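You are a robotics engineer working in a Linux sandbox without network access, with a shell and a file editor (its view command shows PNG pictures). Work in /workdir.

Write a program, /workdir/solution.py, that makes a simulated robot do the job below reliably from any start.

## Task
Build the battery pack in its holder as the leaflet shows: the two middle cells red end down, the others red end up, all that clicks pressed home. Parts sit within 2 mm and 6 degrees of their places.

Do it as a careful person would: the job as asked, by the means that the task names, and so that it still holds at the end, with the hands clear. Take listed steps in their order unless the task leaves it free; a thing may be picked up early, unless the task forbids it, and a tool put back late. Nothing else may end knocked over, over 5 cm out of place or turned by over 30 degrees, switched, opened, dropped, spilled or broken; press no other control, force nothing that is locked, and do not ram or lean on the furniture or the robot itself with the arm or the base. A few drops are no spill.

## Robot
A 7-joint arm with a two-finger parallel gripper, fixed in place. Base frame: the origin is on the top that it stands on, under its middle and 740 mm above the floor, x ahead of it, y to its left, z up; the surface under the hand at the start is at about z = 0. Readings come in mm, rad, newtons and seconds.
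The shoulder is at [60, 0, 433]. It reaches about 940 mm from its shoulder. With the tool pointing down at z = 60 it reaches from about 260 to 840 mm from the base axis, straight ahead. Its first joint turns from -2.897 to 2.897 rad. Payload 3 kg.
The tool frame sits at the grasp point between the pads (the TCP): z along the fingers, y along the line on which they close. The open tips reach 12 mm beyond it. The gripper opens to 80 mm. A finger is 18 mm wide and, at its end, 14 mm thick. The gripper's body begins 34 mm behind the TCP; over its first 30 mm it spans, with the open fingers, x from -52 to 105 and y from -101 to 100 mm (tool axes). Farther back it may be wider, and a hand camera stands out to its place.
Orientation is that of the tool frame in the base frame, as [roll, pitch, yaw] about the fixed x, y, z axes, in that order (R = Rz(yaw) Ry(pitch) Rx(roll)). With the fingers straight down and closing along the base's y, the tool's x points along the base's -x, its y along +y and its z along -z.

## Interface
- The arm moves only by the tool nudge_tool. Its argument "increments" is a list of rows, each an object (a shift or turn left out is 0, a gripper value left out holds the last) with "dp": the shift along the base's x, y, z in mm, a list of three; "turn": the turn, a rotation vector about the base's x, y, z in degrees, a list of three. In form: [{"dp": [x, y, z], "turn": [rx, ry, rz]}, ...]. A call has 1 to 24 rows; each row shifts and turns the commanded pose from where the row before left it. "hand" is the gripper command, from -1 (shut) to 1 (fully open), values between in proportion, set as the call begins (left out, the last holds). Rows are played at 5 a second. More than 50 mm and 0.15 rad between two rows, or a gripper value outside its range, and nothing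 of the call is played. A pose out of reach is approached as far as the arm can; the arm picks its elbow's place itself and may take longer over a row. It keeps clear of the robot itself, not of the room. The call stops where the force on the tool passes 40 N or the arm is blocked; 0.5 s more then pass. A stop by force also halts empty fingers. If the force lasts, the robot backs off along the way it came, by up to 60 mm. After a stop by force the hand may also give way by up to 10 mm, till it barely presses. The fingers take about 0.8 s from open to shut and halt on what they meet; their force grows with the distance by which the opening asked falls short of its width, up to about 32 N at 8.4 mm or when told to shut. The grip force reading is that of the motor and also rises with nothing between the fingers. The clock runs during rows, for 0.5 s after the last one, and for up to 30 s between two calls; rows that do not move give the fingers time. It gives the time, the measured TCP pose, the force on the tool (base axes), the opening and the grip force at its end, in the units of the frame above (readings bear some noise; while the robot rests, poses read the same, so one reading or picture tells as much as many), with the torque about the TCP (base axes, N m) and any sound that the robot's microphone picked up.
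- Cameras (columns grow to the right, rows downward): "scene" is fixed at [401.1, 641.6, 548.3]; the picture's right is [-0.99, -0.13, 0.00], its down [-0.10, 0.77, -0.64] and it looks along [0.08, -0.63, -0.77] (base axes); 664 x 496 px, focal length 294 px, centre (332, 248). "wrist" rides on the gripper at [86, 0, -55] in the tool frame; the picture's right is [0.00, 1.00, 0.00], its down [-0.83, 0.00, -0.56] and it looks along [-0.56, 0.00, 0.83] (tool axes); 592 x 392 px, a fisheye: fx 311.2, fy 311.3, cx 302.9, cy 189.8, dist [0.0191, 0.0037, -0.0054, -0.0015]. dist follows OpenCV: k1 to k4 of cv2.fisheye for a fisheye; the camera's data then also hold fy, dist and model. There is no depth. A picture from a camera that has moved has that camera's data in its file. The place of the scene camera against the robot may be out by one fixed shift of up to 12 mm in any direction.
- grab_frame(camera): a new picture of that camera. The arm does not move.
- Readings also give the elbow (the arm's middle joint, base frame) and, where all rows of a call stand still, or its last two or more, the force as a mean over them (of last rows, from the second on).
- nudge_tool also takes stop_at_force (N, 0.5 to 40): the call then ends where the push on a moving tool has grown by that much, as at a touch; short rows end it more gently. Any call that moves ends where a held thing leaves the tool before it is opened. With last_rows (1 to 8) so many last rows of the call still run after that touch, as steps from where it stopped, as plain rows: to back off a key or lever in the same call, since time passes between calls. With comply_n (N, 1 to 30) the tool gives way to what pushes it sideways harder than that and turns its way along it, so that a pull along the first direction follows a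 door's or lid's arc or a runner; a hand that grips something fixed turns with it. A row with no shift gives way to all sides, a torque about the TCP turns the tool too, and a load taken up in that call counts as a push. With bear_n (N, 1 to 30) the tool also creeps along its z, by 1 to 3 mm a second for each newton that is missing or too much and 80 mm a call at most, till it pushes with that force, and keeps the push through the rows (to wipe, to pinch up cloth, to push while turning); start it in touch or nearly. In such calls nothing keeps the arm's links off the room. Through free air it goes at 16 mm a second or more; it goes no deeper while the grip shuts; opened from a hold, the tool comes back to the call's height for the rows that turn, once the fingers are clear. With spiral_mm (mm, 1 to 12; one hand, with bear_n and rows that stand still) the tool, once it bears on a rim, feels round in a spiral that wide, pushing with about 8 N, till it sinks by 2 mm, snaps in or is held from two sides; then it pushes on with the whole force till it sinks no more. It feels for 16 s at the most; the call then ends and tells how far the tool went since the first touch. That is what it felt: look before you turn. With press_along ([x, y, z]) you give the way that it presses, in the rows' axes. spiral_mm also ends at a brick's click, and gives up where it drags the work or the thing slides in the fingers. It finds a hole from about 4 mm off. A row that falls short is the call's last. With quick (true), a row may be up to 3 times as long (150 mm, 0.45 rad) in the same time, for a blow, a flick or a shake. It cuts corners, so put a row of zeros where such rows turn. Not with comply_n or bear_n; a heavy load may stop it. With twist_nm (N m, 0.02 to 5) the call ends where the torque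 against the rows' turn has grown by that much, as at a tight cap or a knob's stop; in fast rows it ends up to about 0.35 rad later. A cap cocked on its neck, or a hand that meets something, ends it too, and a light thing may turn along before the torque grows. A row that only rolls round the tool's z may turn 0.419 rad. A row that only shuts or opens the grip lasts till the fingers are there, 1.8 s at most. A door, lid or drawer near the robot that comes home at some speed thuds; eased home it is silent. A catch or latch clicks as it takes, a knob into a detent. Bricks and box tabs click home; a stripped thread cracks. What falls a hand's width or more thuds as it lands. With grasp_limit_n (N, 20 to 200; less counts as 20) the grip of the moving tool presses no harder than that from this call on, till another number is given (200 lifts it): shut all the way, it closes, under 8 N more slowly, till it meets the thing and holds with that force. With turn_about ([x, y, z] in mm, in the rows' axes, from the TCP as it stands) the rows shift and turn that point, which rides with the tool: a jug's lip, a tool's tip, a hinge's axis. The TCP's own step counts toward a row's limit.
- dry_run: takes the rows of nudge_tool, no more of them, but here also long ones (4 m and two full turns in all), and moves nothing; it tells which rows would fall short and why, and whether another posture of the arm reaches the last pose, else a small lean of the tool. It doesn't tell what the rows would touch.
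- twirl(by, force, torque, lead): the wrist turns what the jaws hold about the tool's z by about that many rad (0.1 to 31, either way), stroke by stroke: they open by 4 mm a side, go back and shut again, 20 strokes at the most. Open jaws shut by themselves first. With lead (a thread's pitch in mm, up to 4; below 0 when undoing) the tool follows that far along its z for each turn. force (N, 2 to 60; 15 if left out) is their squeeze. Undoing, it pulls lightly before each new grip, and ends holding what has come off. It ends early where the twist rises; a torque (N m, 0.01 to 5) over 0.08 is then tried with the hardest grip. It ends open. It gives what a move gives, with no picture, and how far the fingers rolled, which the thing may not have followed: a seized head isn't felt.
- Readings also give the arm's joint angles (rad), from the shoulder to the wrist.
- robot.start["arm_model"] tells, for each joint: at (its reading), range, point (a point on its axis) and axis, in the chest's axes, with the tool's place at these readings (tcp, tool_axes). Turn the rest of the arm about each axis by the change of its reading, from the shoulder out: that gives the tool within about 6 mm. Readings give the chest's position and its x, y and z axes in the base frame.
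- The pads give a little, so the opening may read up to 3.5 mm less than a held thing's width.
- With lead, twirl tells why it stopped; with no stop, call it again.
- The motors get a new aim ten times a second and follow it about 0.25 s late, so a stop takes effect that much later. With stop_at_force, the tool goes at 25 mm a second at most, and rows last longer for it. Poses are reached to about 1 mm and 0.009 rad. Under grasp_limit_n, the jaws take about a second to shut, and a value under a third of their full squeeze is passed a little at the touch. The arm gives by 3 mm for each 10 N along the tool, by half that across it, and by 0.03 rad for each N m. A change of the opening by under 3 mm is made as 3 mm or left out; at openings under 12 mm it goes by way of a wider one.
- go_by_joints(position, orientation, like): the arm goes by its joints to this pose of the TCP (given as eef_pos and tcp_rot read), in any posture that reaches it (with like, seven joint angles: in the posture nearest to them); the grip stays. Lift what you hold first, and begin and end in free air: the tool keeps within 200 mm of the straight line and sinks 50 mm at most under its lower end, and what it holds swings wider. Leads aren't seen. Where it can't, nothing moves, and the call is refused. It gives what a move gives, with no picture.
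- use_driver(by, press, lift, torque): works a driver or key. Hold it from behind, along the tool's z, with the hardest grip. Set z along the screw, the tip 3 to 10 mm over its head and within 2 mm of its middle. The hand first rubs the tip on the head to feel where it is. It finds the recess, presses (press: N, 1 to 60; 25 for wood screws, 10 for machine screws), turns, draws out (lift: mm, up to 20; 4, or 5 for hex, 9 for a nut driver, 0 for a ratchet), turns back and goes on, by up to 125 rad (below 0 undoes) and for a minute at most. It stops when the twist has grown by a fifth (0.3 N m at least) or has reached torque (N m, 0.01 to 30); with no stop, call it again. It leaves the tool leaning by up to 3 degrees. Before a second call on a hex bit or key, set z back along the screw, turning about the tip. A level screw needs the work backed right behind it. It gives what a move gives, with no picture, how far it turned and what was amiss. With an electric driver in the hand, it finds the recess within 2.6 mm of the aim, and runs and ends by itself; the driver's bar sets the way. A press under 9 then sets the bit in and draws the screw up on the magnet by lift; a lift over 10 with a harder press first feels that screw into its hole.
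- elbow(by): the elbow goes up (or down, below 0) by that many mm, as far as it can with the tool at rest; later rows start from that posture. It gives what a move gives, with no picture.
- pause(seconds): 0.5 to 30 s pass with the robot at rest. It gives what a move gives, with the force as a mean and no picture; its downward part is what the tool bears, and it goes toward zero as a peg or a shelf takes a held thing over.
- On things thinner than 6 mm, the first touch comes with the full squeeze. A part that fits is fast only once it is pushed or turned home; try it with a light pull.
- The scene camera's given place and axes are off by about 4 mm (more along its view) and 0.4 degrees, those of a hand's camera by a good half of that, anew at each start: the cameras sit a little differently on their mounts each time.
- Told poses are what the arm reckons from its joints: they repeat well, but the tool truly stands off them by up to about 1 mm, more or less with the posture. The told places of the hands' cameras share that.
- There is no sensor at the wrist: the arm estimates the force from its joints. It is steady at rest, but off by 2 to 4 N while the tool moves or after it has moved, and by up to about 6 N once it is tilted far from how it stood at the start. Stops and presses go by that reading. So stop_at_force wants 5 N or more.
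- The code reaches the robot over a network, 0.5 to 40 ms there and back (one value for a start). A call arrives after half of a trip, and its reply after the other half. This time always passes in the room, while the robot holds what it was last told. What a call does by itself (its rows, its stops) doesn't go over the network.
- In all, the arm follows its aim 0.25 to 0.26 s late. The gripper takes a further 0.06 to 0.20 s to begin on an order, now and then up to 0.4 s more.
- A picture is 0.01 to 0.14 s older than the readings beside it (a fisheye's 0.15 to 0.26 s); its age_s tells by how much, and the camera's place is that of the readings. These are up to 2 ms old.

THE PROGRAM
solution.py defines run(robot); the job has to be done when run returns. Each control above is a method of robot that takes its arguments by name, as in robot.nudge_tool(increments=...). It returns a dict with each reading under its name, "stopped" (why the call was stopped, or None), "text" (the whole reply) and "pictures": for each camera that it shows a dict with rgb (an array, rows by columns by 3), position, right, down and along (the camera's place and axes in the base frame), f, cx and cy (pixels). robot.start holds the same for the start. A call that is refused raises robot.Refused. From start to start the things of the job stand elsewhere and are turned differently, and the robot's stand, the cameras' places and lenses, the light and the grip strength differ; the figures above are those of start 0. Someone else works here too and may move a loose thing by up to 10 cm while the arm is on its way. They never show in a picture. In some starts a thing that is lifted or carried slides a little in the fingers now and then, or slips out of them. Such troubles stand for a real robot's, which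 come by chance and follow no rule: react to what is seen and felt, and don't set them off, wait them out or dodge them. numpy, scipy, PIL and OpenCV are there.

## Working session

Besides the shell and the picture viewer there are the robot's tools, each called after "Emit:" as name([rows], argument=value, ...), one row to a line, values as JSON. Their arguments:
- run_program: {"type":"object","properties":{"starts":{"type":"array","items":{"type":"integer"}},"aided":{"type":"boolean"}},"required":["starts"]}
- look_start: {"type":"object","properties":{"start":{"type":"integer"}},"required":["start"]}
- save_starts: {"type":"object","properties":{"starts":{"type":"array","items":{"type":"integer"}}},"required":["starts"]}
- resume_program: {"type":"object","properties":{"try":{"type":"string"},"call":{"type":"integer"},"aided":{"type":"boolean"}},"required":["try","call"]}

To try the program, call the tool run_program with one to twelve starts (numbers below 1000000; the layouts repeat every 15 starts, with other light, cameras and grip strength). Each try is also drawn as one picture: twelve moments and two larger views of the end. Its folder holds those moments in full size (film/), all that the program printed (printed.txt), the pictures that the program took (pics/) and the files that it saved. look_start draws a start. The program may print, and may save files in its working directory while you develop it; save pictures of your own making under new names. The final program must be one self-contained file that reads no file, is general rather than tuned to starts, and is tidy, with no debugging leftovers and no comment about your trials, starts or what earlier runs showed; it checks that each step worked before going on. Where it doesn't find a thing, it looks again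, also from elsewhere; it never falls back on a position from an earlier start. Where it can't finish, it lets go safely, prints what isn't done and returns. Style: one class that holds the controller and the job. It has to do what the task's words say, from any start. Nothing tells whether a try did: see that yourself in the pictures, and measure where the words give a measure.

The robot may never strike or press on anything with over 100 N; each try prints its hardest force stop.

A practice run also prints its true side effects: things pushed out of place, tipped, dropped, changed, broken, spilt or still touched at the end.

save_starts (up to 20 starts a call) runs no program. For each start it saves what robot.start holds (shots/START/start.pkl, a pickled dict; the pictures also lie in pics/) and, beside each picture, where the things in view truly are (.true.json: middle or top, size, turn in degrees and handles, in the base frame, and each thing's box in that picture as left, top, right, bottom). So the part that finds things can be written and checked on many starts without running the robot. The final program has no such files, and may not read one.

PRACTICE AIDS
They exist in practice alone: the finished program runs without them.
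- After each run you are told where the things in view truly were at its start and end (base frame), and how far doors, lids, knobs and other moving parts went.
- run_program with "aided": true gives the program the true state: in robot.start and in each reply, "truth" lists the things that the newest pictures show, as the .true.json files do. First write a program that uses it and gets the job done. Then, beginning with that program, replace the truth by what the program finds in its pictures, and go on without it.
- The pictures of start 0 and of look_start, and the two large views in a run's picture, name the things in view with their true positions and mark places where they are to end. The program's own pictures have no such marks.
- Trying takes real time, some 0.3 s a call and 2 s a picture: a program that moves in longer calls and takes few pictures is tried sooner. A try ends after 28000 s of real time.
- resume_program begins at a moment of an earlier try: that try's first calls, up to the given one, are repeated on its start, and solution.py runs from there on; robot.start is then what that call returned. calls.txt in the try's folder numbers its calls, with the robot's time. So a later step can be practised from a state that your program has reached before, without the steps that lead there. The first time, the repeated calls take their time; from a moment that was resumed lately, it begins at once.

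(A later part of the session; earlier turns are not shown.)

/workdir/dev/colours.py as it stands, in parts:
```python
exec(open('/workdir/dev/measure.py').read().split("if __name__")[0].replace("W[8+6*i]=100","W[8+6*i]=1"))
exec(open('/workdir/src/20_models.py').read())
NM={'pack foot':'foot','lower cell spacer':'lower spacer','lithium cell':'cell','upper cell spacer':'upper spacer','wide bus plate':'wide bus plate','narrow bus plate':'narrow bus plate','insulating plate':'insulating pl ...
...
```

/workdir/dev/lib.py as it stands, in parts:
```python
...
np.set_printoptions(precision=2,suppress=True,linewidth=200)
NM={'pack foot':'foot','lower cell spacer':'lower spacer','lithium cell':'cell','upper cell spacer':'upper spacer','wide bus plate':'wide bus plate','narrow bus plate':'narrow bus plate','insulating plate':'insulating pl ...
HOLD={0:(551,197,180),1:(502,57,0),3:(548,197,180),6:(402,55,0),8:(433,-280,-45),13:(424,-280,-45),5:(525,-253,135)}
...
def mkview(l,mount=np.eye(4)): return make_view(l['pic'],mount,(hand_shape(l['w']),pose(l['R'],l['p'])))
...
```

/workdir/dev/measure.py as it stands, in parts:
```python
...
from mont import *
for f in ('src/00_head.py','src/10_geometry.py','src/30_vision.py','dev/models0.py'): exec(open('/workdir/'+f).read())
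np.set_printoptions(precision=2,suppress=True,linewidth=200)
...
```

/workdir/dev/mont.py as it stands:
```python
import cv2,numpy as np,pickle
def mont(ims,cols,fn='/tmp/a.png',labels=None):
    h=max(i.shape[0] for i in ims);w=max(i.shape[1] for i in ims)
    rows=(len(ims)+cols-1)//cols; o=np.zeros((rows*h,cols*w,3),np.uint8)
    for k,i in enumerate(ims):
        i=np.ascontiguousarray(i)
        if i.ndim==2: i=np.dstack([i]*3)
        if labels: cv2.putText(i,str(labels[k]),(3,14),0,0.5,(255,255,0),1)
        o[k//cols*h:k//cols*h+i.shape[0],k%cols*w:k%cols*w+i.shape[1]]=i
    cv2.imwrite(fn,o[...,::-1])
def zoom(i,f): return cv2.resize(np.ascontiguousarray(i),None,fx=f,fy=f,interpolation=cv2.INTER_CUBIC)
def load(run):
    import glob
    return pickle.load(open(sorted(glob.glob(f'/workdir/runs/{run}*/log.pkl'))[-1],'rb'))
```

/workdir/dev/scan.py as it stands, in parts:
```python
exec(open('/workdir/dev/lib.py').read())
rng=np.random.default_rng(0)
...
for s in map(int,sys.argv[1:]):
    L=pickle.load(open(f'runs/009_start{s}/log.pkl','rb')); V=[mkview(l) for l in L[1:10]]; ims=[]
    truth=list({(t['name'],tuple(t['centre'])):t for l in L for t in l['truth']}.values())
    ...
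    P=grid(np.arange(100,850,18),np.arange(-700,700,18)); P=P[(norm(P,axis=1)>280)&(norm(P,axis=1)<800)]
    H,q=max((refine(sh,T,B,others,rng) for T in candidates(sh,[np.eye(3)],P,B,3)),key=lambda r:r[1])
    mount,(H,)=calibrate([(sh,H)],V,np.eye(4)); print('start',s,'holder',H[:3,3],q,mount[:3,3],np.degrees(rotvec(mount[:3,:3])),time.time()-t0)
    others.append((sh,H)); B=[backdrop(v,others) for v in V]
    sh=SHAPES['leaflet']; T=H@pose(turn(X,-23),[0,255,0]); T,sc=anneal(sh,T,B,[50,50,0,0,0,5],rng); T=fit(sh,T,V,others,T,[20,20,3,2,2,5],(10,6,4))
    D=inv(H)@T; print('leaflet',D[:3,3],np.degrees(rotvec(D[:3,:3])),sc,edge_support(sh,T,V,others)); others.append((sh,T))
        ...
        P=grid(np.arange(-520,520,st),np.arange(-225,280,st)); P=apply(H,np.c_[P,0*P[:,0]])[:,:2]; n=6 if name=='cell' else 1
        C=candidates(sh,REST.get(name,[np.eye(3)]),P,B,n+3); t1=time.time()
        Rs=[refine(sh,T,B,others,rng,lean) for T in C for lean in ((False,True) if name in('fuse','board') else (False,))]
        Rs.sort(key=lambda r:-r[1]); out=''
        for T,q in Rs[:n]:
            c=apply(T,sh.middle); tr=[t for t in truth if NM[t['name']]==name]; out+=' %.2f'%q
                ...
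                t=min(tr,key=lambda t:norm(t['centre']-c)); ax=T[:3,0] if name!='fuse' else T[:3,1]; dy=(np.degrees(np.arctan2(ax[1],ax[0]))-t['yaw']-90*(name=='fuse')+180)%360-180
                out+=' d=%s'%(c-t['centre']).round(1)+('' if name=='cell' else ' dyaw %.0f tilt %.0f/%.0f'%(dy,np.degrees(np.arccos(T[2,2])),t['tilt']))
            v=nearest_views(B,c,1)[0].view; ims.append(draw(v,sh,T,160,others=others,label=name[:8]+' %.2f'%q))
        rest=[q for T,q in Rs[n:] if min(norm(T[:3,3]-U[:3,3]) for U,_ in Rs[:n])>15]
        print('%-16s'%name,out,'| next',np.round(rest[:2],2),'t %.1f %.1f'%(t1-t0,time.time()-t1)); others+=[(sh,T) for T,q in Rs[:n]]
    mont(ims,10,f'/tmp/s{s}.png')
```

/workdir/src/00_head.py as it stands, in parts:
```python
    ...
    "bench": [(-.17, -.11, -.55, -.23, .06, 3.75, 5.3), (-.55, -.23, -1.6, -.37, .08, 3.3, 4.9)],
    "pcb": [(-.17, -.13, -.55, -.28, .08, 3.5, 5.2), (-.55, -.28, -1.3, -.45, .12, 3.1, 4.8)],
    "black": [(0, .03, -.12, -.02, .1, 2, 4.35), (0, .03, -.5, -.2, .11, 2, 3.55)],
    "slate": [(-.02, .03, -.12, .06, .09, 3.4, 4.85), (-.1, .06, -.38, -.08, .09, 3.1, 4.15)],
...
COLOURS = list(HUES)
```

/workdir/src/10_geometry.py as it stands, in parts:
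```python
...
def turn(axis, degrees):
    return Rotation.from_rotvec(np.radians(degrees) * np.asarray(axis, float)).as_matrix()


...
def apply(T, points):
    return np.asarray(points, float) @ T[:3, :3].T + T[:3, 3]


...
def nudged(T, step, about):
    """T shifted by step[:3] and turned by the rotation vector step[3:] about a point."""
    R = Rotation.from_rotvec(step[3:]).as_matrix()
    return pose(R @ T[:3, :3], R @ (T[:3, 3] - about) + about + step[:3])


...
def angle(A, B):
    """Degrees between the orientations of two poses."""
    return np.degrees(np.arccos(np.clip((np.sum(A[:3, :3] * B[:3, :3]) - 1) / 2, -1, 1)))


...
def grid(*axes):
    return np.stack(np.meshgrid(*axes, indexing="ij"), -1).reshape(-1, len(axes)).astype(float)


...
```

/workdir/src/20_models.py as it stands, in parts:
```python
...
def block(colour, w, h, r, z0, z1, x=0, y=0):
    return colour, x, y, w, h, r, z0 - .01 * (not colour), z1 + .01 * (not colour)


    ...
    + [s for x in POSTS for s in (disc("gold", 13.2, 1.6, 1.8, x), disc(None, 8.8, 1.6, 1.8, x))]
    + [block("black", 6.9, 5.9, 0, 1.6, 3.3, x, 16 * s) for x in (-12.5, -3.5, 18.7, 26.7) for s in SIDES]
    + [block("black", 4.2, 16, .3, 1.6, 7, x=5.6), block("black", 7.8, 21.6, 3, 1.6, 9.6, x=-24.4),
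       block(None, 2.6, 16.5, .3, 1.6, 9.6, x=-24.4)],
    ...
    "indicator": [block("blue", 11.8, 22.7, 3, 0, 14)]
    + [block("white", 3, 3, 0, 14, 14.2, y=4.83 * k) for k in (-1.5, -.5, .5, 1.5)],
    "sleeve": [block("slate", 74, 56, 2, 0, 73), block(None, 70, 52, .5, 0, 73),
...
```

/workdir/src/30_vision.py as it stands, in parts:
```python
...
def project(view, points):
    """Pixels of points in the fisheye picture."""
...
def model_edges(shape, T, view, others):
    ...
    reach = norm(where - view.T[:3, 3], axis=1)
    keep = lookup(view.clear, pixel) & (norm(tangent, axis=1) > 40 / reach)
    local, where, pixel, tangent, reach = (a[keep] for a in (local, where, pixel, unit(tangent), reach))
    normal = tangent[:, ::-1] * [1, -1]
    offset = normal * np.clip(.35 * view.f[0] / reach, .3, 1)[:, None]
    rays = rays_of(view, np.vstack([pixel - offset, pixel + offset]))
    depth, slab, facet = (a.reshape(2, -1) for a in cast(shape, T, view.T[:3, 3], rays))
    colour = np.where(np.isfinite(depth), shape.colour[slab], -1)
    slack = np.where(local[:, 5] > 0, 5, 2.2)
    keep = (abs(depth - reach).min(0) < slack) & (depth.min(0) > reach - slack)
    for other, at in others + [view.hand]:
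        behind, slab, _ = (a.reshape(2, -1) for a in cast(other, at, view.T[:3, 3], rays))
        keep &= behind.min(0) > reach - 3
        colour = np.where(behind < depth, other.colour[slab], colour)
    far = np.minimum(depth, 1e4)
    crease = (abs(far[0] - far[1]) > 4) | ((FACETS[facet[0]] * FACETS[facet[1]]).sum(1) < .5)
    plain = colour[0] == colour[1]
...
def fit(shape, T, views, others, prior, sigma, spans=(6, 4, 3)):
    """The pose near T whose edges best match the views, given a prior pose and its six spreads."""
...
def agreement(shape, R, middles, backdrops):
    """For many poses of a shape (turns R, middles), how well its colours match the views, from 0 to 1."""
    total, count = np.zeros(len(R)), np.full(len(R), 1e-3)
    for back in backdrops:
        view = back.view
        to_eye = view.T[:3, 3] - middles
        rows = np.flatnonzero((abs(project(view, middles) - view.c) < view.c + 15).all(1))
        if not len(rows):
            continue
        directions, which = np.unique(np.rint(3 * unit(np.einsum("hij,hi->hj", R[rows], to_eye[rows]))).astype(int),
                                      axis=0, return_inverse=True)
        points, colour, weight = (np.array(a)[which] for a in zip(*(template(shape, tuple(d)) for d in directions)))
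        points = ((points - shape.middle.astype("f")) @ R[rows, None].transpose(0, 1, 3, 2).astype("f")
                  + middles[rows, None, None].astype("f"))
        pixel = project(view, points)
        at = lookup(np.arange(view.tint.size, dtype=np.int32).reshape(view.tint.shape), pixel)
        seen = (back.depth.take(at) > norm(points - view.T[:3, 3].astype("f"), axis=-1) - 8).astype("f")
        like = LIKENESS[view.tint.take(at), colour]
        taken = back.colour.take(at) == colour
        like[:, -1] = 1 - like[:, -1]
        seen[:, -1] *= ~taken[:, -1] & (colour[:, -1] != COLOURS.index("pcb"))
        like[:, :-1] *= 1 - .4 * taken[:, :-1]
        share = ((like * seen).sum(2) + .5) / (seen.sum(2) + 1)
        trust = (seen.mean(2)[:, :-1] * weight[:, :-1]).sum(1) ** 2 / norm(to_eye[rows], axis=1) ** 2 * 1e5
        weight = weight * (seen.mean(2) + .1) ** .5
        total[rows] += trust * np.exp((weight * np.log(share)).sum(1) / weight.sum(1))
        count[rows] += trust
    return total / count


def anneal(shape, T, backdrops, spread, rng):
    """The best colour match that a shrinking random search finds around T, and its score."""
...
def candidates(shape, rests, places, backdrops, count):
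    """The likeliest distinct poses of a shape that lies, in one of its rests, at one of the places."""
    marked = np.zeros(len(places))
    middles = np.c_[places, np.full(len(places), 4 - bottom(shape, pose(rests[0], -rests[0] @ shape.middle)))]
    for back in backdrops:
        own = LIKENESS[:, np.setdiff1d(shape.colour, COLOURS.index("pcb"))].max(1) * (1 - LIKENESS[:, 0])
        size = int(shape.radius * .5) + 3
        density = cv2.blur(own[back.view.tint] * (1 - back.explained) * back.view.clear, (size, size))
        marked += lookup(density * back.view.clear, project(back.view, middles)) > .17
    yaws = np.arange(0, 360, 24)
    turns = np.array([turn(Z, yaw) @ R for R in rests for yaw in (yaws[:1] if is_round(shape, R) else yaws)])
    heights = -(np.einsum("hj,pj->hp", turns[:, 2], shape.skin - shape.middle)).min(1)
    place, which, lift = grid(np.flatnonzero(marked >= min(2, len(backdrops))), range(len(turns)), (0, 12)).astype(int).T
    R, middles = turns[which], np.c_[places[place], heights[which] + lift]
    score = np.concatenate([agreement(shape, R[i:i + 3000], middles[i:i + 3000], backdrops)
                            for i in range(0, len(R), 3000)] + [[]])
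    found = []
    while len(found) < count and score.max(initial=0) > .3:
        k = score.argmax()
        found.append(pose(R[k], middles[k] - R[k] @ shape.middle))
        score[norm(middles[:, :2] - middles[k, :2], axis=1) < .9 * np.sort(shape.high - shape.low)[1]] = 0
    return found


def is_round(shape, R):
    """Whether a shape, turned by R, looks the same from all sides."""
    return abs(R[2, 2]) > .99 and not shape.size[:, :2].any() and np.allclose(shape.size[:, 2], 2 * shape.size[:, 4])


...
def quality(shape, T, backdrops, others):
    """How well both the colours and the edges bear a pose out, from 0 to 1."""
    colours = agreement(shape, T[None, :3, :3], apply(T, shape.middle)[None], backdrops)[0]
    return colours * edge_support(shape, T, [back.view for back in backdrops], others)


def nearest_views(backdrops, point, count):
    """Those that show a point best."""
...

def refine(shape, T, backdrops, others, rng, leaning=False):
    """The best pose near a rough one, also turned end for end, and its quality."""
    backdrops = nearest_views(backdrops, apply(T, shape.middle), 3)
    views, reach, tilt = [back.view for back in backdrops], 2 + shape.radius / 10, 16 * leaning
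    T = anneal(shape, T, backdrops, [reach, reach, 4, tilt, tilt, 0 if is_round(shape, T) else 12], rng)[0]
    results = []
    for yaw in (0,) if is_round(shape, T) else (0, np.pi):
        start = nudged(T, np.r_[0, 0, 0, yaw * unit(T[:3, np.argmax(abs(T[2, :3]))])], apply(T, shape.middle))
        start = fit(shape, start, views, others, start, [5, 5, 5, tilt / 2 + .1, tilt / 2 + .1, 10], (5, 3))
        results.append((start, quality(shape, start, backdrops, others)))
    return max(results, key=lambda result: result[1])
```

```bash
cd /workdir; cat /tmp/o1; python -c "
import cv2,numpy as np
cv2.imwrite('/tmp/a.png',np.vstack([cv2.imread('/tmp/s%d.png'%s) for s in (0,6)]))"
```

```text
start 0 holder [553.3  195.55   0.38] 0.721651250157214 [-4.39  1.84 -2.05] [-0.11  0.17 -0.  ] 2.641650676727295
leaflet [ 67.74 254.5    1.76] [-28.36  -1.79   6.  ] 0.7826926616765122 0.8241913630302025
rack              0.81 | next [0.32 0.21] t 0.8 0.8
tray              0.66 | next [0.35 0.21] t 0.4 0.8
insulating plate  0.82 d=[4.1 0.  1.4] dyaw 0 tilt 0/0 | next [0.35 0.21] t 0.2 0.6
lid               0.69 d=[2.7 0.5 1. ] dyaw 0 tilt 0/0 | next [] t 0.9 0.6
cell              0.74 d=[ 3.3 -0.6 -1.5] 0.73 d=[ 4.7 -1.5 -0.9] 0.73 d=[ 4.7 -1.4 -0.8] 0.64 d=[ 4.5 -0.7  1.2] 0.64 d=[ 4.5 -0.7  1.2] 0.64 d=[ 4.5 -0.7  1.2] | next [0.63 0.59] t 0.9 1.0
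upper spacer      0.76 d=[4.4 1.1 1.7] dyaw -180 tilt 0/0 | next [0.71 0.24] t 1.1 2.1
sleeve            0.82 d=[ 3.5  0.3 -0.8] dyaw 0 tilt 90/90 | next [0.09 0.09] t 0.9 0.8
foot              0.74 d=[3.5 1.1 2.9] dyaw 179 tilt 0/0 | next [0.23 0.2 ] t 0.9 1.1
lower spacer      0.29 d=[ -4.2 -11.2   7.5] dyaw -90 tilt 0/0 | next [0.27] t 0.2 0.6
wide bus plate    0.85 d=[ 3.7 -0.3  2.2] dyaw -0 tilt 0/0 | next [0.21 0.07] t 0.4 0.7
narrow bus plate  0.90 d=[1.9 0.  1.2] dyaw -1 tilt 0/0 | next [0.37 0.14] t 1.1 0.7
indicator         0.41 d=[ 4.6 -2.1 -2.7] dyaw 0 tilt 0/0 | next [0.16 0.15] t 2.9 0.6
fuse              0.78 d=[3.7 0.2 2.2] dyaw -0 tilt 88/90 | next [0.2  0.16] t 1.8 1.1
board             0.21 d=[ -37.8 -139.2  -15.7] dyaw 75 tilt 93/15 | next [0.15 0.12] t 0.7 3.9
cap               0.81 | next [0.41 0.32] t 0.1 0.3
```

View /tmp/a.png

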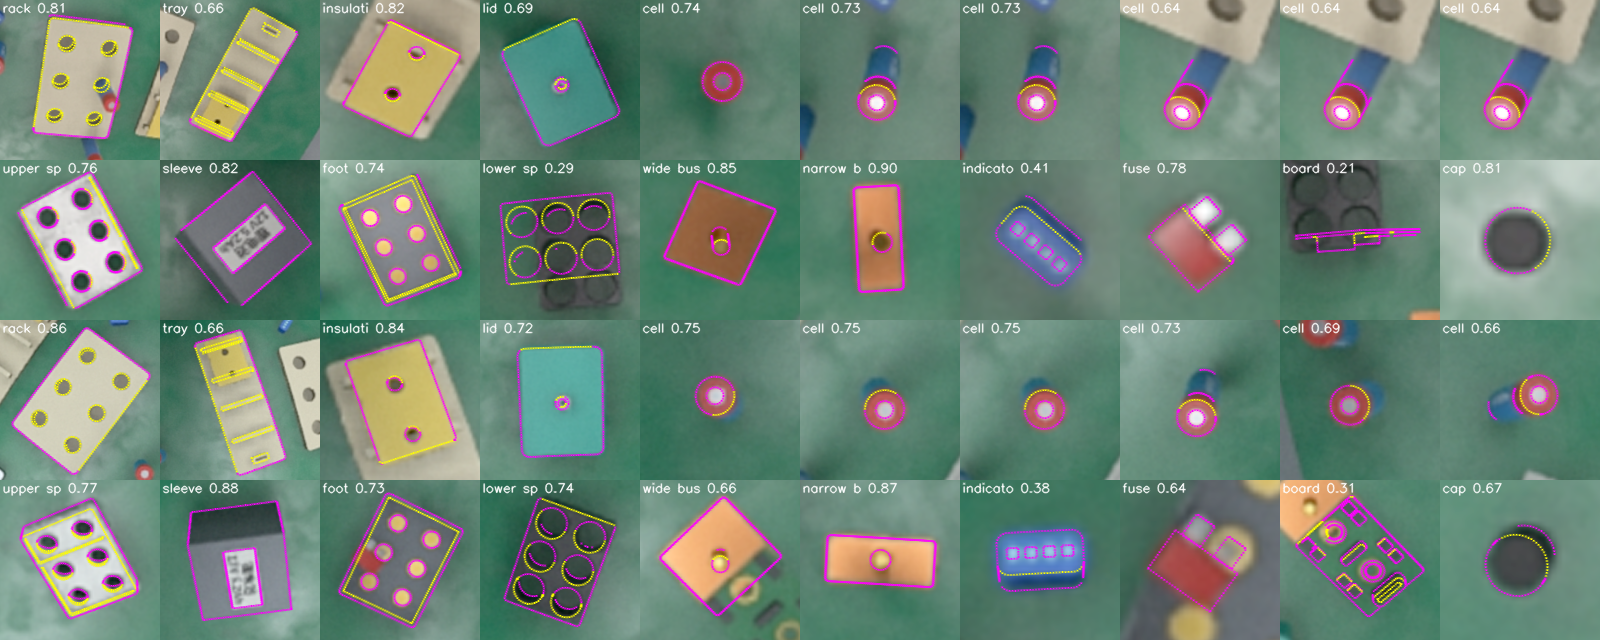

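```bash
cd /workdir; cat > /tmp/t.py <<'E'
exec(open('/workdir/dev/lib.py').read())
ims=[]
for s in (0,1,3,6,8,13):
    L=pickle.load(open(f'runs/009_start{s}/log.pkl','rb')); V=[mkview(l) for l in L[4:10]]
    t=[t for l in L for t in l['truth'] if t['name']=='protection board'][0]; c=np.array(t['centre'],float)
    V.sort(key=lambda v:norm(v.T[:3,3]-c)+.3*norm(project(v,c)-v.c)); C=[mkview(l) for l in L if l['name']=='protection board']
    for v in [V[0],V[1]]+C:
        p=project(v,c); r=int(45*311/norm(v.T[:3,3]-c)); k=100/r
        w=lambda im:cv2.warpAffine(im,np.array([[k,0,-k*(p[0]-r)],[0,k,-k*(p[1]-r)]]),(200,200),flags=cv2.INTER_LINEAR)
        l=np.log(cv2.GaussianBlur(v.rgb,(0,0),.7)+12); a=l[...,0]-l[...,1]; b=l[...,2]-l[...,1]
        bb=np.interp(a,[-1.6,-.55,-.17,0],[-.37,-.23,-.11,0])
        ims+=[w((255*(v.rgb/255)**.7).astype('uint8')),w(np.clip(128+(bb-b)*600,0,255).astype('uint8')),w((255*LIKENESS[v.tint][...,[COLOURS.index(n) for n in('gold','bench','black')]]).astype('uint8'))]
mont(ims,9)
E
python /tmp/t.py
```

```text
(no output)
```

View /tmp/a.png

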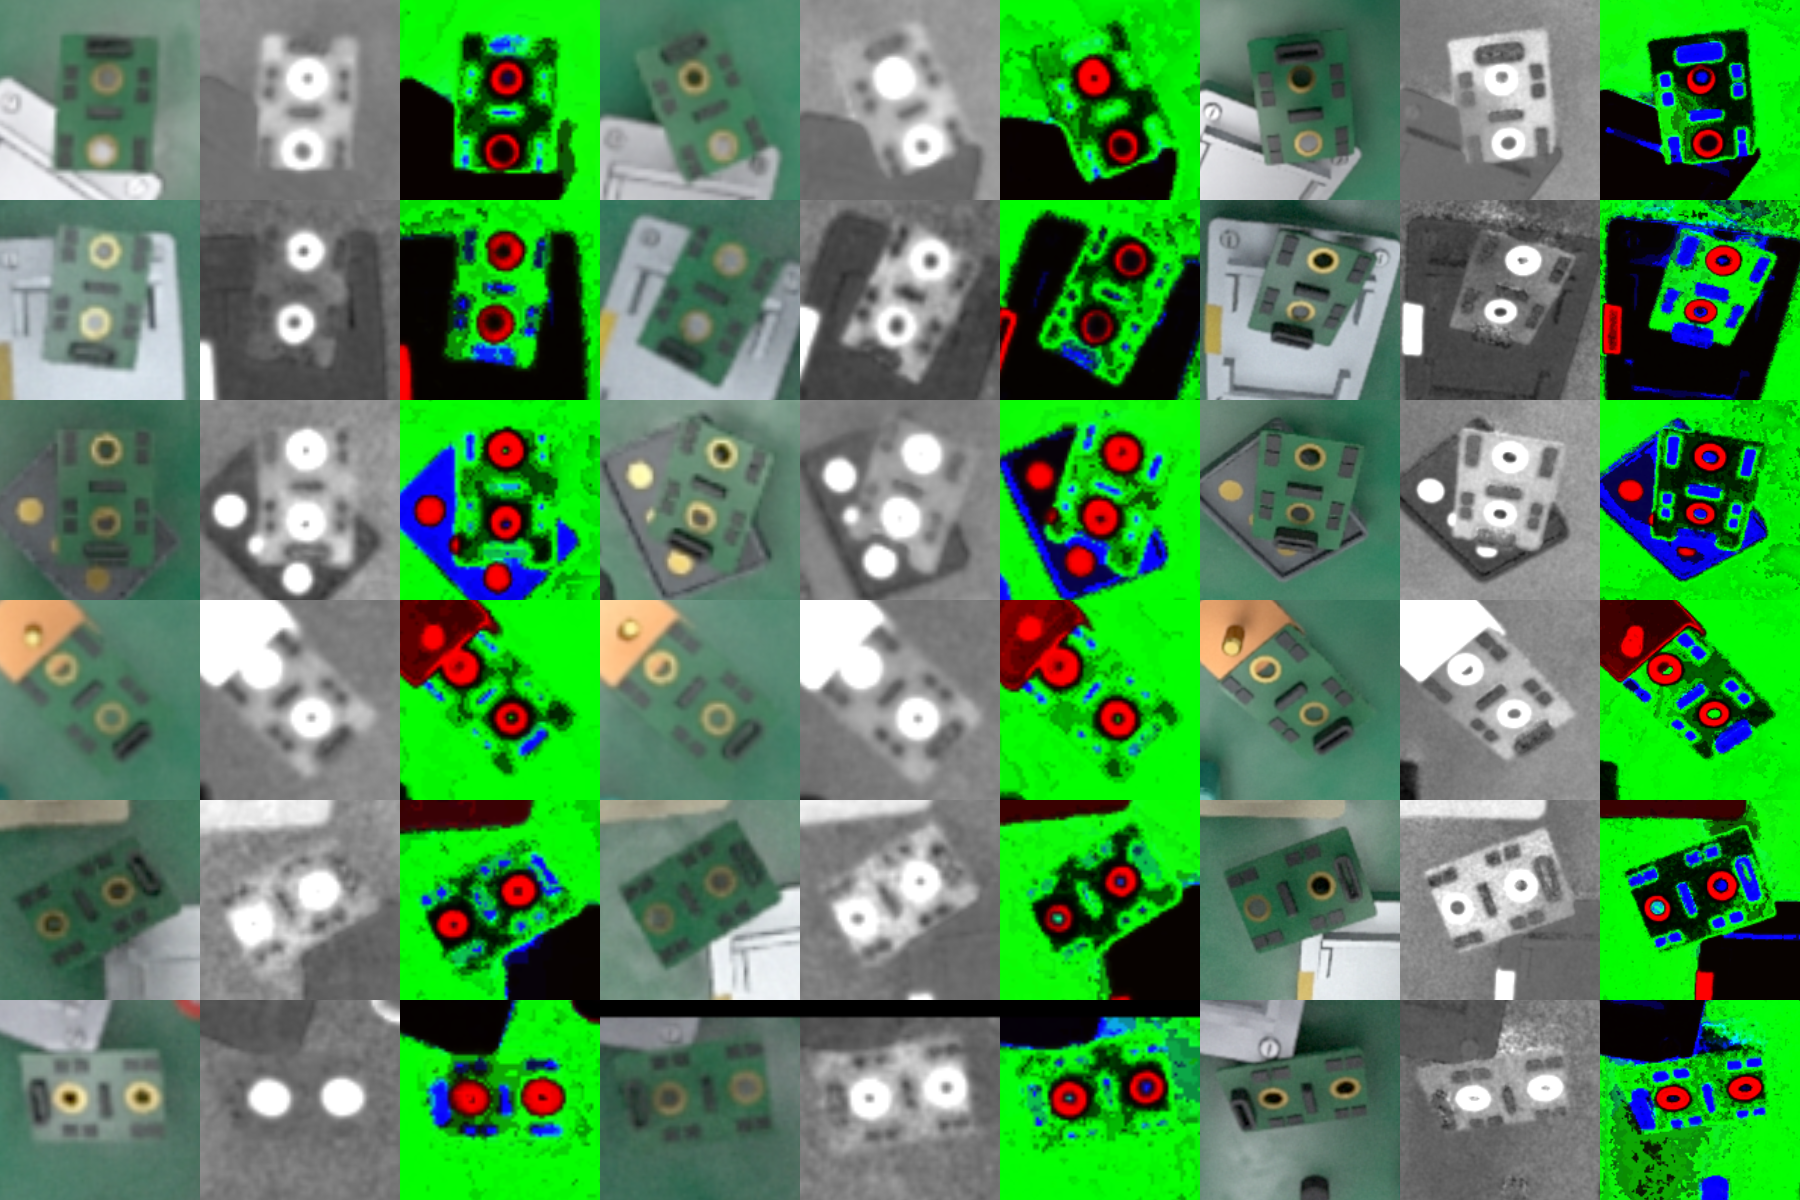

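```bash
cd /workdir; python - <<'E'
s=open('src/00_head.py').read()
s=s.replace('''    "pcb": [(-.17, -.13, -.55, -.28, .08, 3.5, 5.2), (-.55, -.28, -1.3, -.45, .12, 3.1, 4.8)],
''','''    "pcb": [(-.2, -.14, -.4, -.27, .06, 4.3, 5.3), (-.35, -.32, -1.1, -.52, .09, 3.2, 4.9)],
    "chip": [(0, .03, -.12, -.02, .1, 2, 4.5), (0, .03, -.5, -.24, .11, 2, 4.1)],
    "lamp": [(-.25, -.1, -.35, .3, .2, 4.4, 6)],
''')
open('src/00_head.py','w').write(s)
s=open('src/20_models.py').read()
s=s.replace('block("black", 6.9','block("chip", 6.9').replace('block("black", 4.2','block("chip", 4.2').replace('block("black", 7.8','block("chip", 7.8').replace('block("white", 3, 3','block("lamp", 3, 3')
open('src/20_models.py','w').write(s)
s=open('src/30_vision.py').read()
s=s.replace(''' & (colour[:, -1] != COLOURS.index("pcb"))''','')
s=s.replace('''LIKENESS[:, np.setdiff1d(shape.colour, COLOURS.index("pcb"))]''','LIKENESS[:, np.unique(shape.colour)]')
s=s.replace("slack = np.where(local[:, 5] > 0, 5, 2.2)","slack = np.where(local[:, 5] > 0, 3 / (norm(np.cross(rays[:len(local)], T[:3, 2]), axis=1) + .05), 2.2)")
i=s.index('def refine(')
s=s[:i]+'''def refine(shape, guesses, backdrops, others, rng, leaning=False):
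    """Fits a shape around rough poses, each also turned by quarters: (quality, pose), the best first."""
    rough, results, reach = [], [], 2 + shape.radius / 10
    for T in guesses:
        middle, up = apply(T, shape.middle), T[:3, np.argmax(abs(T[2, :3]))]
        near = nearest_views(backdrops, middle, 3)
        for yaw, tilt in grid([0] if is_round(shape, T) else np.arange(4) * np.pi / 2, [0, 12][:1 + leaning]):
            start = nudged(T, np.r_[0, 0, 0, yaw * (up if tilt else Z)], middle)
            spread = [reach, reach, 4, tilt, tilt, 0 if is_round(shape, T) else 12]
            rough.append((*anneal(shape, start, near, spread, rng), near, tilt))
    rough.sort(key=lambda r: -r[1])
    for T, score, near, tilt in rough[:12]:
        if score > .75 * rough[0][1]:
            T = fit(shape, T, [back.view for back in near], others, T, [5, 5, 5, tilt + .1, tilt + .1, 10], (5, 3))
            results.append((quality(shape, T, near, others) - .003 * tilt, T))
    return sorted(results, key=lambda result: -result[0])
'''
open('src/30_vision.py','w').write(s)
s=open('dev/scan.py').read()
s=s.replace("H,q=max((refine(sh,T,B,others,rng) for T in candidates(sh,[np.eye(3)],P,B,3)),key=lambda r:r[1])","q,H=refine(sh,candidates(sh,[np.eye(3)],P,B,3),B,others,rng)[0]")
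s=s.replace("P,B,n+3)","P,B,2*n+1)").replace("turn(X,-23)","turn(X,-28.5)")
s=s.replace("""        Rs=[refine(sh,T,B,others,rng,lean) for T in C for lean in ((False,True) if name in('fuse','board') else (False,))]
        Rs.sort(key=lambda r:-r[1]); out=''
""","""        A=refine(sh,C,B,others,rng,name in('fuse','board')); Rs=[]; out=''
        for q,T in A:
            if all(norm(apply(T,sh.middle)-apply(U,sh.middle))>12 or (n==1 and angle(T,U)>60) for U,_ in Rs): Rs.append((T,q))
""")
s=s.replace("rest=[q for T,q in Rs[n:] if min(norm(T[:3,3]-U[:3,3]) for U,_ in Rs[:n])>15]","rest=[(round(float(q),2),int(norm(apply(T,sh.middle)-apply(Rs[0][0],sh.middle))),int(angle(T,Rs[0][0]))) for T,q in Rs[n:]]").replace("np.round(rest[:2],2)","rest[:3]")
s=s.replace("out+=' d=%s'%(c-t['centre']).round(1)","out+=' d=%s'%(c-t['centre']).round().astype(int)")
open('dev/scan.py','w').write(s)
E
export OMP_NUM_THREADS=1 OPENBLAS_NUM_THREADS=1; (python dev/scan.py 0 1 3 > /tmp/o1 2>&1 &) ; python dev/scan.py 6 8 13; sleep 8; cat /tmp/o1
```

```text
start 6 holder [501.95  53.35   0.01] 0.8040810412710041 [-1.21  0.18  4.1 ] [-0.12  0.2   0.15] 2.5059080123901367
leaflet [-60.31 244.61   3.19] [-29.13  -1.35   6.2 ] 0.8229864092776656 0.9228838367846385
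rack              0.85 | next [(0.84, 0, 179), (0.32, 137, 176), (0.31, 79, 88)] t 0.4 1.1
tray              0.67 | next [(0.47, 13, 179), (0.38, 53, 0), (0.3, 89, 87)] t 0.2 1.4
insulating plate  0.83 d=[ 1 -1 -2] dyaw 0 tilt 0/0 | next [(0.66, 0, 179), (0.65, 22, 97), (0.35, 16, 87)] t 0.2 1.1
lid               0.72 | next [(0.71, 0, 179), (0.24, 2, 114), (0.14, 19, 88)] t 0.9 1.3
cell              0.73 d=[ 2 -1  0] 0.73 d=[ 2 -1 -1] 0.73 d=[ 2 -1  0] 0.68 d=[ 2 -1 -1] 0.65 d=[ 2  0 -2] 0.63 d=[ 2 -1 -1] | next [] t 0.7 1.4
upper spacer      0.77 d=[ 4 -2 -2] dyaw -1 tilt 0/0 | next [(0.73, 0, 179), (0.62, 300, 67), (0.61, 300, 111)] t 1.2 3.3
sleeve            0.88 d=[ 5 -3 -4] dyaw -0 tilt 90/90 | next [(0.73, 1, 177), (0.57, 0, 89), (0.57, 0, 90)] t 0.8 0.9
foot              0.72 d=[ 3 -2 -4] dyaw -1 tilt 0/0 | next [(0.71, 0, 179), (0.31, 13, 93), (0.3, 15, 90)] t 0.8 0.8
lower spacer      0.71 d=[ 2 -1  0] dyaw -0 tilt 0/0 | next [(0.67, 0, 179), (0.37, 21, 0), (0.37, 21, 0)] t 0.3 1.8
wide bus plate    0.66 d=[ 2 -1  1] dyaw -179 tilt 0/0 | next [(0.64, 0, 179), (0.51, 1, 90), (0.48, 2, 89)] t 0.3 0.8
narrow bus plate  0.87 d=[ 3 -2  2] dyaw -0 tilt 0/0 | next [(0.86, 0, 179), (0.53, 100, 133), (0.51, 100, 45)] t 0.4 1.4
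indicator         0.80 d=[ 2 -1 -1] dyaw 179 tilt 0/0 | next [(0.8, 0, 179)] t 4.0 1.3
fuse              0.64 d=[ 2 -1 -3] dyaw 79 tilt 90/87 | next [(0.48, 6, 168), (0.24, 15, 11), (0.24, 17, 153)] t 1.0 1.9
board             0.41 d=[ 3  0 -1] dyaw -0 tilt 0/2 | next [(0.26, 13, 179), (0.17, 13, 85), (0.16, 13, 84)] t 0.7 4.0
cap               0.67 | next [(0.23, 258, 0), (0.09, 250, 0)] t 0.1 0.2
start 8 holder [ 428.07 -281.58   -3.55] 0.7438551334652108 [-0.44  1.93 -0.13] [-0.25  0.04  0.2 ] 2.5149073600769043
leaflet [-131.46  219.67    4.03] [-29.41  -0.16   1.35] 0.6907416369560025 0.7399789558047154
rack              0.83 | next [(0.82, 0, 179), (0.37, 21, 0), (0.36, 125, 1)] t 0.3 1.6
tray              0.63 | next [(0.53, 20, 179), (0.48, 28, 0), (0.44, 53, 0)] t 0.3 1.7
insulating plate  0.81 d=[-1 -2 -4] dyaw 0 tilt 0/0 | next [(0.68, 19, 0), (0.65, 23, 88), (0.63, 0, 179)] t 0.1 1.4
lid               0.62 | next [(0.61, 0, 179), (0.29, 2, 112), (0.27, 4, 117)] t 0.9 1.8
cell              0.72 d=[ 1 -3 -5] 0.72 d=[ 0 -1 -7] 0.67 d=[ 1 -1 -4] 0.65 d=[ 0 -2 -4] 0.62 d=[ 1 -3 -3] 0.56 d=[ 0 -2 -4] | next [] t 0.9 1.6
upper spacer      0.77 d=[ 2 -4 -6] dyaw 0 tilt 0/0 | next [(0.76, 0, 179), (0.62, 212, 49), (0.6, 212, 130)] t 0.7 3.8
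sleeve            0.77 d=[ 6 -5 -8] dyaw -0 tilt 90/90 | next [(0.7, 1, 179), (0.53, 1, 89), (0.52, 1, 90)] t 0.8 1.6
foot              0.80 d=[ 4 -4 -9] dyaw -180 tilt 0/0 | next [(0.79, 0, 179), (0.43, 21, 0), (0.37, 13, 87)] t 0.6 1.5
lower spacer      0.60 d=[ 2 -4 -2] dyaw 1 tilt 0/0 | next [(0.59, 2, 178), (0.37, 12, 91), (0.28, 22, 23)] t 0.2 2.4
wide bus plate    0.85 d=[ 0 -2 -1] dyaw -179 tilt 0/0 | next [(0.81, 2, 179), (0.62, 3, 90), (0.61, 3, 89)] t 0.2 1.3
narrow bus plate  0.89 d=[ 1 -2 -6] dyaw -0 tilt 0/0 | next [(0.88, 0, 179), (0.37, 162, 126), (0.37, 163, 52)] t 0.3 1.2
indicator         0.82 d=[ 3 -4 -8] dyaw 179 tilt 0/0 | next [(0.82, 0, 179), (0.31, 7, 98)] t 2.2 1.1
fuse              0.74 d=[ 1 -4 -4] dyaw 0 tilt 90/90 | next [(0.34, 1, 85), (0.3, 400, 28)] t 1.2 1.9
board             0.43 d=[ 1 -2 -5] dyaw 1 tilt 21/21 | next [(0.3, 11, 179), (0.25, 13, 89), (0.22, 15, 94)] t 0.5 3.9
cap               0.70 | next [] t 0.1 0.1
start 13 holder [ 426.92 -279.48    0.09] 0.7398462330281597 [2.94 0.62 3.11] [ 0.01 -0.16  0.22] 2.23762845993042
leaflet [ 52.43 228.94   2.52] [-29.21   0.07  -1.29] 0.7955741989704006 0.8651081857513763
rack              0.85 | next [(0.84, 0, 179), (0.44, 21, 0), (0.4, 30, 179)] t 0.3 1.4
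tray              0.73 | next [(0.64, 0, 179), (0.56, 12, 179), (0.37, 64, 179)] t 0.1 1.4
insulating plate  0.87 d=[-1  1 -2] dyaw 0 tilt 0/0 | next [(0.7, 16, 1), (0.68, 0, 179), (0.48, 19, 78)] t 0.1 1.2
lid               0.73 d=[-1 -1 -1] dyaw 0 tilt 0/0 | next [(0.73, 0, 179), (0.52, 176, 159), (0.51, 193, 58)] t 0.9 1.5
cell              0.72 d=[1 1 1] 0.62 d=[-2  0  1] 0.62 d=[ 1  1 -2] 0.60 d=[-1  0 -2] 0.59 d=[0 0 0] 0.56 d=[-1  1 -1] | next [] t 0.8 1.4
upper spacer      0.77 d=[-1 -1 -1] dyaw -0 tilt 0/0 | next [(0.75, 0, 179), (0.46, 236, 29), (0.42, 234, 153)] t 0.7 3.3
sleeve            0.82 d=[-1 -1  0] dyaw -1 tilt 90/90 | next [(0.68, 2, 179), (0.48, 0, 89), (0.47, 0, 90)] t 0.9 1.4
foot              0.75 d=[-2 -1 -1] dyaw -0 tilt 0/0 | next [(0.74, 0, 179), (0.41, 14, 89), (0.41, 21, 0)] t 0.5 1.4
lower spacer      0.63 d=[-2 -3 -6] dyaw 179 tilt 0/0 | next [(0.62, 7, 179), (0.3, 28, 116), (0.3, 8, 136)] t 0.3 2.2
wide bus plate    0.91 d=[-1  0  1] dyaw -180 tilt 0/0 | next [(0.91, 0, 179), (0.7, 1, 90), (0.69, 1, 89)] t 0.2 1.1
narrow bus plate  0.86 d=[-1 -1  0] dyaw -0 tilt 0/0 | next [(0.83, 0, 179)] t 0.4 1.4
indicator         0.77 d=[0 0 1] dyaw -2 tilt 0/0 | next [(0.75, 0, 179)] t 4.5 1.4
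fuse              0.55 d=[0 0 1] dyaw -0 tilt 50/48 | next [(0.45, 5, 178), (0.32, 343, 132), (0.24, 338, 164)] t 1.7 1.4
board             0.46 d=[0 0 1] dyaw -1 tilt 15/15 | next [(0.27, 11, 178), (0.26, 25, 104), (0.23, 14, 85)] t 0.4 4.6
cap               0.73 | next [(0.51, 169, 0), (0.41, 144, 0)] t 0.1 0.3
start 0 holder [553.31 195.56   0.32] 0.721651250157214 [-4.4   1.82 -2.02] [-0.11  0.17 -0.  ] 2.5123472213745117
leaflet [ 67.57 254.29   2.15] [-29.24  -1.74   6.07] 0.7815102797878126 0.8451278631884231
rack              0.80 | next [(0.79, 0, 179), (0.29, 132, 174), (0.23, 157, 5)] t 0.6 1.2
tray              0.68 | next [(0.57, 0, 179), (0.37, 25, 179), (0.32, 51, 0)] t 0.3 1.3
insulating plate  0.82 d=[ 22  -1 -13] dyaw -90 tilt 0/0 | next [(0.81, 22, 90), (0.79, 8, 89), (0.65, 22, 89)] t 0.2 1.0
lid               0.69 d=[3 1 1] dyaw 0 tilt 0/0 | next [(0.69, 0, 179), (0.22, 1, 113), (0.21, 3, 62)] t 0.9 1.1
cell              0.73 d=[ 3 -1 -2] 0.69 d=[ 5 -1 -1] 0.64 d=[ 5 -1  1] 0.62 d=[4 0 1] 0.61 d=[ 6 -3 -3] 0.57 d=[4 1 2] | next [] t 0.9 1.4
upper spacer      0.76 d=[4 1 2] dyaw -180 tilt 0/0 | next [(0.74, 0, 179), (0.71, 220, 175), (0.71, 220, 4)] t 1.1 2.8
sleeve            0.83 d=[ 4  0 -1] dyaw 0 tilt 90/90 | next [(0.63, 2, 178), (0.49, 0, 90), (0.48, 0, 89)] t 0.8 1.1
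foot              0.74 d=[4 1 3] dyaw 179 tilt 0/0 | next [(0.72, 0, 179), (0.39, 21, 179), (0.35, 14, 90)] t 0.9 1.1
lower spacer      0.59 d=[2 0 0] dyaw -1 tilt 0/0 | next [(0.59, 0, 179), (0.3, 14, 89), (0.29, 15, 88)] t 0.2 1.3
wide bus plate    0.84 d=[4 0 2] dyaw -0 tilt 0/0 | next [(0.83, 0, 179), (0.62, 6, 88), (0.61, 6, 91)] t 0.5 1.4
narrow bus plate  0.90 d=[2 0 1] dyaw 179 tilt 0/0 | next [(0.9, 0, 179), (0.17, 390, 110), (0.14, 366, 168)] t 1.3 1.4
indicator         0.80 d=[ 5 -2 -3] dyaw 1 tilt 0/0 | next [(0.79, 0, 179), (0.33, 412, 167), (0.32, 5, 109)] t 2.3 1.2
fuse              0.76 d=[4 0 2] dyaw -0 tilt 90/90 | next [(0.37, 0, 82), (0.32, 0, 84)] t 1.4 1.7
board             0.51 d=[2 0 1] dyaw -0 tilt 14/15 | next [(0.31, 11, 178), (0.2, 10, 60), (0.1, 178, 158)] t 1.3 3.9
cap               0.82 | next [(0.33, 249, 0), (0.22, 266, 0)] t 0.1 0.3
start 1 holder [500.23  57.35   0.25] 0.716913847401842 [ 0.59 -0.08 -0.62] [-0.01 -0.13  0.16] 2.63059663772583
leaflet [  4.81 252.67   3.12] [-29.2   -0.63   1.02] 0.8156978401980458 0.8544506315886609
rack              0.67 | next [(0.67, 0, 179), (0.34, 18, 0), (0.19, 123, 13)] t 0.3 1.6
tray              0.65 | next [(0.47, 17, 179), (0.36, 51, 0), (0.26, 30, 2)] t 0.2 1.6
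insulating plate  0.85 d=[-1  2  0] dyaw -0 tilt 0/0 | next [(0.69, 0, 179), (0.57, 24, 88), (0.34, 16, 89)] t 0.1 0.9
lid               0.62 d=[ 1  3 -1] dyaw 0 tilt 0/0 | next [(0.55, 4, 179), (0.26, 2, 66), (0.26, 1, 114)] t 0.8 1.6
cell              0.70 d=[ 0  4 -1] 0.68 d=[0 3 0] 0.65 d=[ 0  3 -1] 0.64 d=[ 1  3 -3] 0.61 d=[ 0  3 -1] 0.57 d=[1 3 2] | next [] t 0.7 1.8
upper spacer      0.67 d=[1 5 0] dyaw 0 tilt 0/0 | next [(0.62, 0, 179), (0.38, 16, 89), (0.22, 305, 158)] t 0.6 2.7
sleeve            0.74 d=[ 1  2 -4] dyaw -0 tilt 90/90 | next [(0.58, 2, 179), (0.41, 3, 89), (0.39, 3, 90)] t 0.8 1.3
foot              0.66 d=[ 1  2 -5] dyaw -179 tilt 0/0 | next [(0.65, 0, 179), (0.34, 11, 90), (0.33, 11, 89)] t 0.6 1.2
lower spacer      0.60 d=[ 2  4 -1] dyaw -180 tilt 0/0 | next [(0.59, 0, 179), (0.35, 11, 87), (0.34, 20, 179)] t 0.2 2.4
wide bus plate    0.69 d=[-2  4  5] dyaw -0 tilt 0/0 | next [(0.68, 0, 179), (0.56, 5, 89), (0.55, 5, 90)] t 0.2 1.0
narrow bus plate  0.58 d=[ 4  3 -8] dyaw -0 tilt 0/0 | next [(0.57, 0, 178)] t 0.4 1.2
indicator         0.77 d=[0 3 0] dyaw 0 tilt 0/0 | next [(0.76, 0, 179)] t 7.7 1.0
fuse              0.57 d=[1 3 0] dyaw -0 tilt 90/90 | next [(0.25, 4, 73), (0.24, 2, 63), (0.23, 6, 173)] t 0.9 2.0
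board             0.41 d=[ 1  2 -1] dyaw 0 tilt 12/10 | next [(0.35, 22, 176), (0.29, 20, 87), (0.26, 23, 98)] t 0.3 2.5
cap               0.72 | next [] t 0.1 0.1
start 3 holder [547.68 197.83  -1.62] 0.9018933887751481 [2.12 0.11 0.91] [-0.02 -0.16 -0.2 ] 2.462770938873291
leaflet [129.8  226.47   3.23] [-29.43  -0.12  -0.31] 0.7115800344677986 0.8214278878337614
rack              0.81 | next [(0.81, 0, 179), (0.35, 36, 0), (0.34, 29, 179)] t 0.4 1.5
tray              0.66 | next [(0.58, 0, 179), (0.44, 25, 179), (0.41, 49, 179)] t 0.2 1.6
insulating plate  0.85 d=[-2  3 -1] dyaw -0 tilt 0/0 | next [(0.84, 18, 179), (0.72, 0, 179), (0.4, 13, 179)] t 0.2 1.2
lid               0.69 | next [(0.68, 0, 179), (0.24, 1, 68), (0.24, 12, 90)] t 0.7 1.1
cell              0.73 d=[-2  3 -1] 0.73 d=[-2  3 -1] 0.72 d=[-3  3  0] 0.72 d=[-2  3 -1] 0.69 d=[-2  3 -1] 0.65 d=[-2  3 -1] | next [] t 0.8 1.6
upper spacer      0.78 d=[-3  2 -2] dyaw -0 tilt 0/0 | next [(0.72, 0, 179), (0.44, 13, 91), (0.38, 12, 90)] t 0.6 3.1
sleeve            0.86 d=[-3  0 -4] dyaw 1 tilt 90/90 | next [(0.66, 2, 178), (0.55, 0, 90), (0.54, 0, 89)] t 0.7 1.3
foot              0.43 d=[-3  3 -3] dyaw 180 tilt 0/0 | next [(0.39, 0, 179), (0.25, 12, 85), (0.24, 12, 94)] t 0.8 1.2
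lower spacer      0.71 d=[-3  3 -3] dyaw -180 tilt 0/0 | next [(0.71, 0, 179), (0.37, 13, 89), (0.34, 13, 89)] t 0.3 2.4
wide bus plate    0.89 d=[-2  3 -2] dyaw 0 tilt 0/0 | next [(0.85, 0, 179), (0.73, 0, 89), (0.73, 0, 90)] t 0.2 1.2
narrow bus plate  0.86 d=[-2  3 -1] dyaw 180 tilt 0/0 | next [(0.86, 0, 179), (0.26, 474, 7), (0.22, 488, 108)] t 0.5 1.4
indicator         0.81 d=[-3  3 -1] dyaw -0 tilt 0/0 | next [(0.81, 0, 179)] t 2.4 1.3
fuse              0.79 d=[-2  3 -1] dyaw 113 tilt 90/90 | next [(0.41, 0, 82), (0.3, 6, 177)] t 2.1 1.9
board             0.58 d=[-2  2 -2] dyaw -0 tilt 8/6 | next [(0.34, 11, 179), (0.28, 12, 84), (0.25, 13, 84)] t 0.4 4.3
cap               | next [] t 0.1 0.0
```

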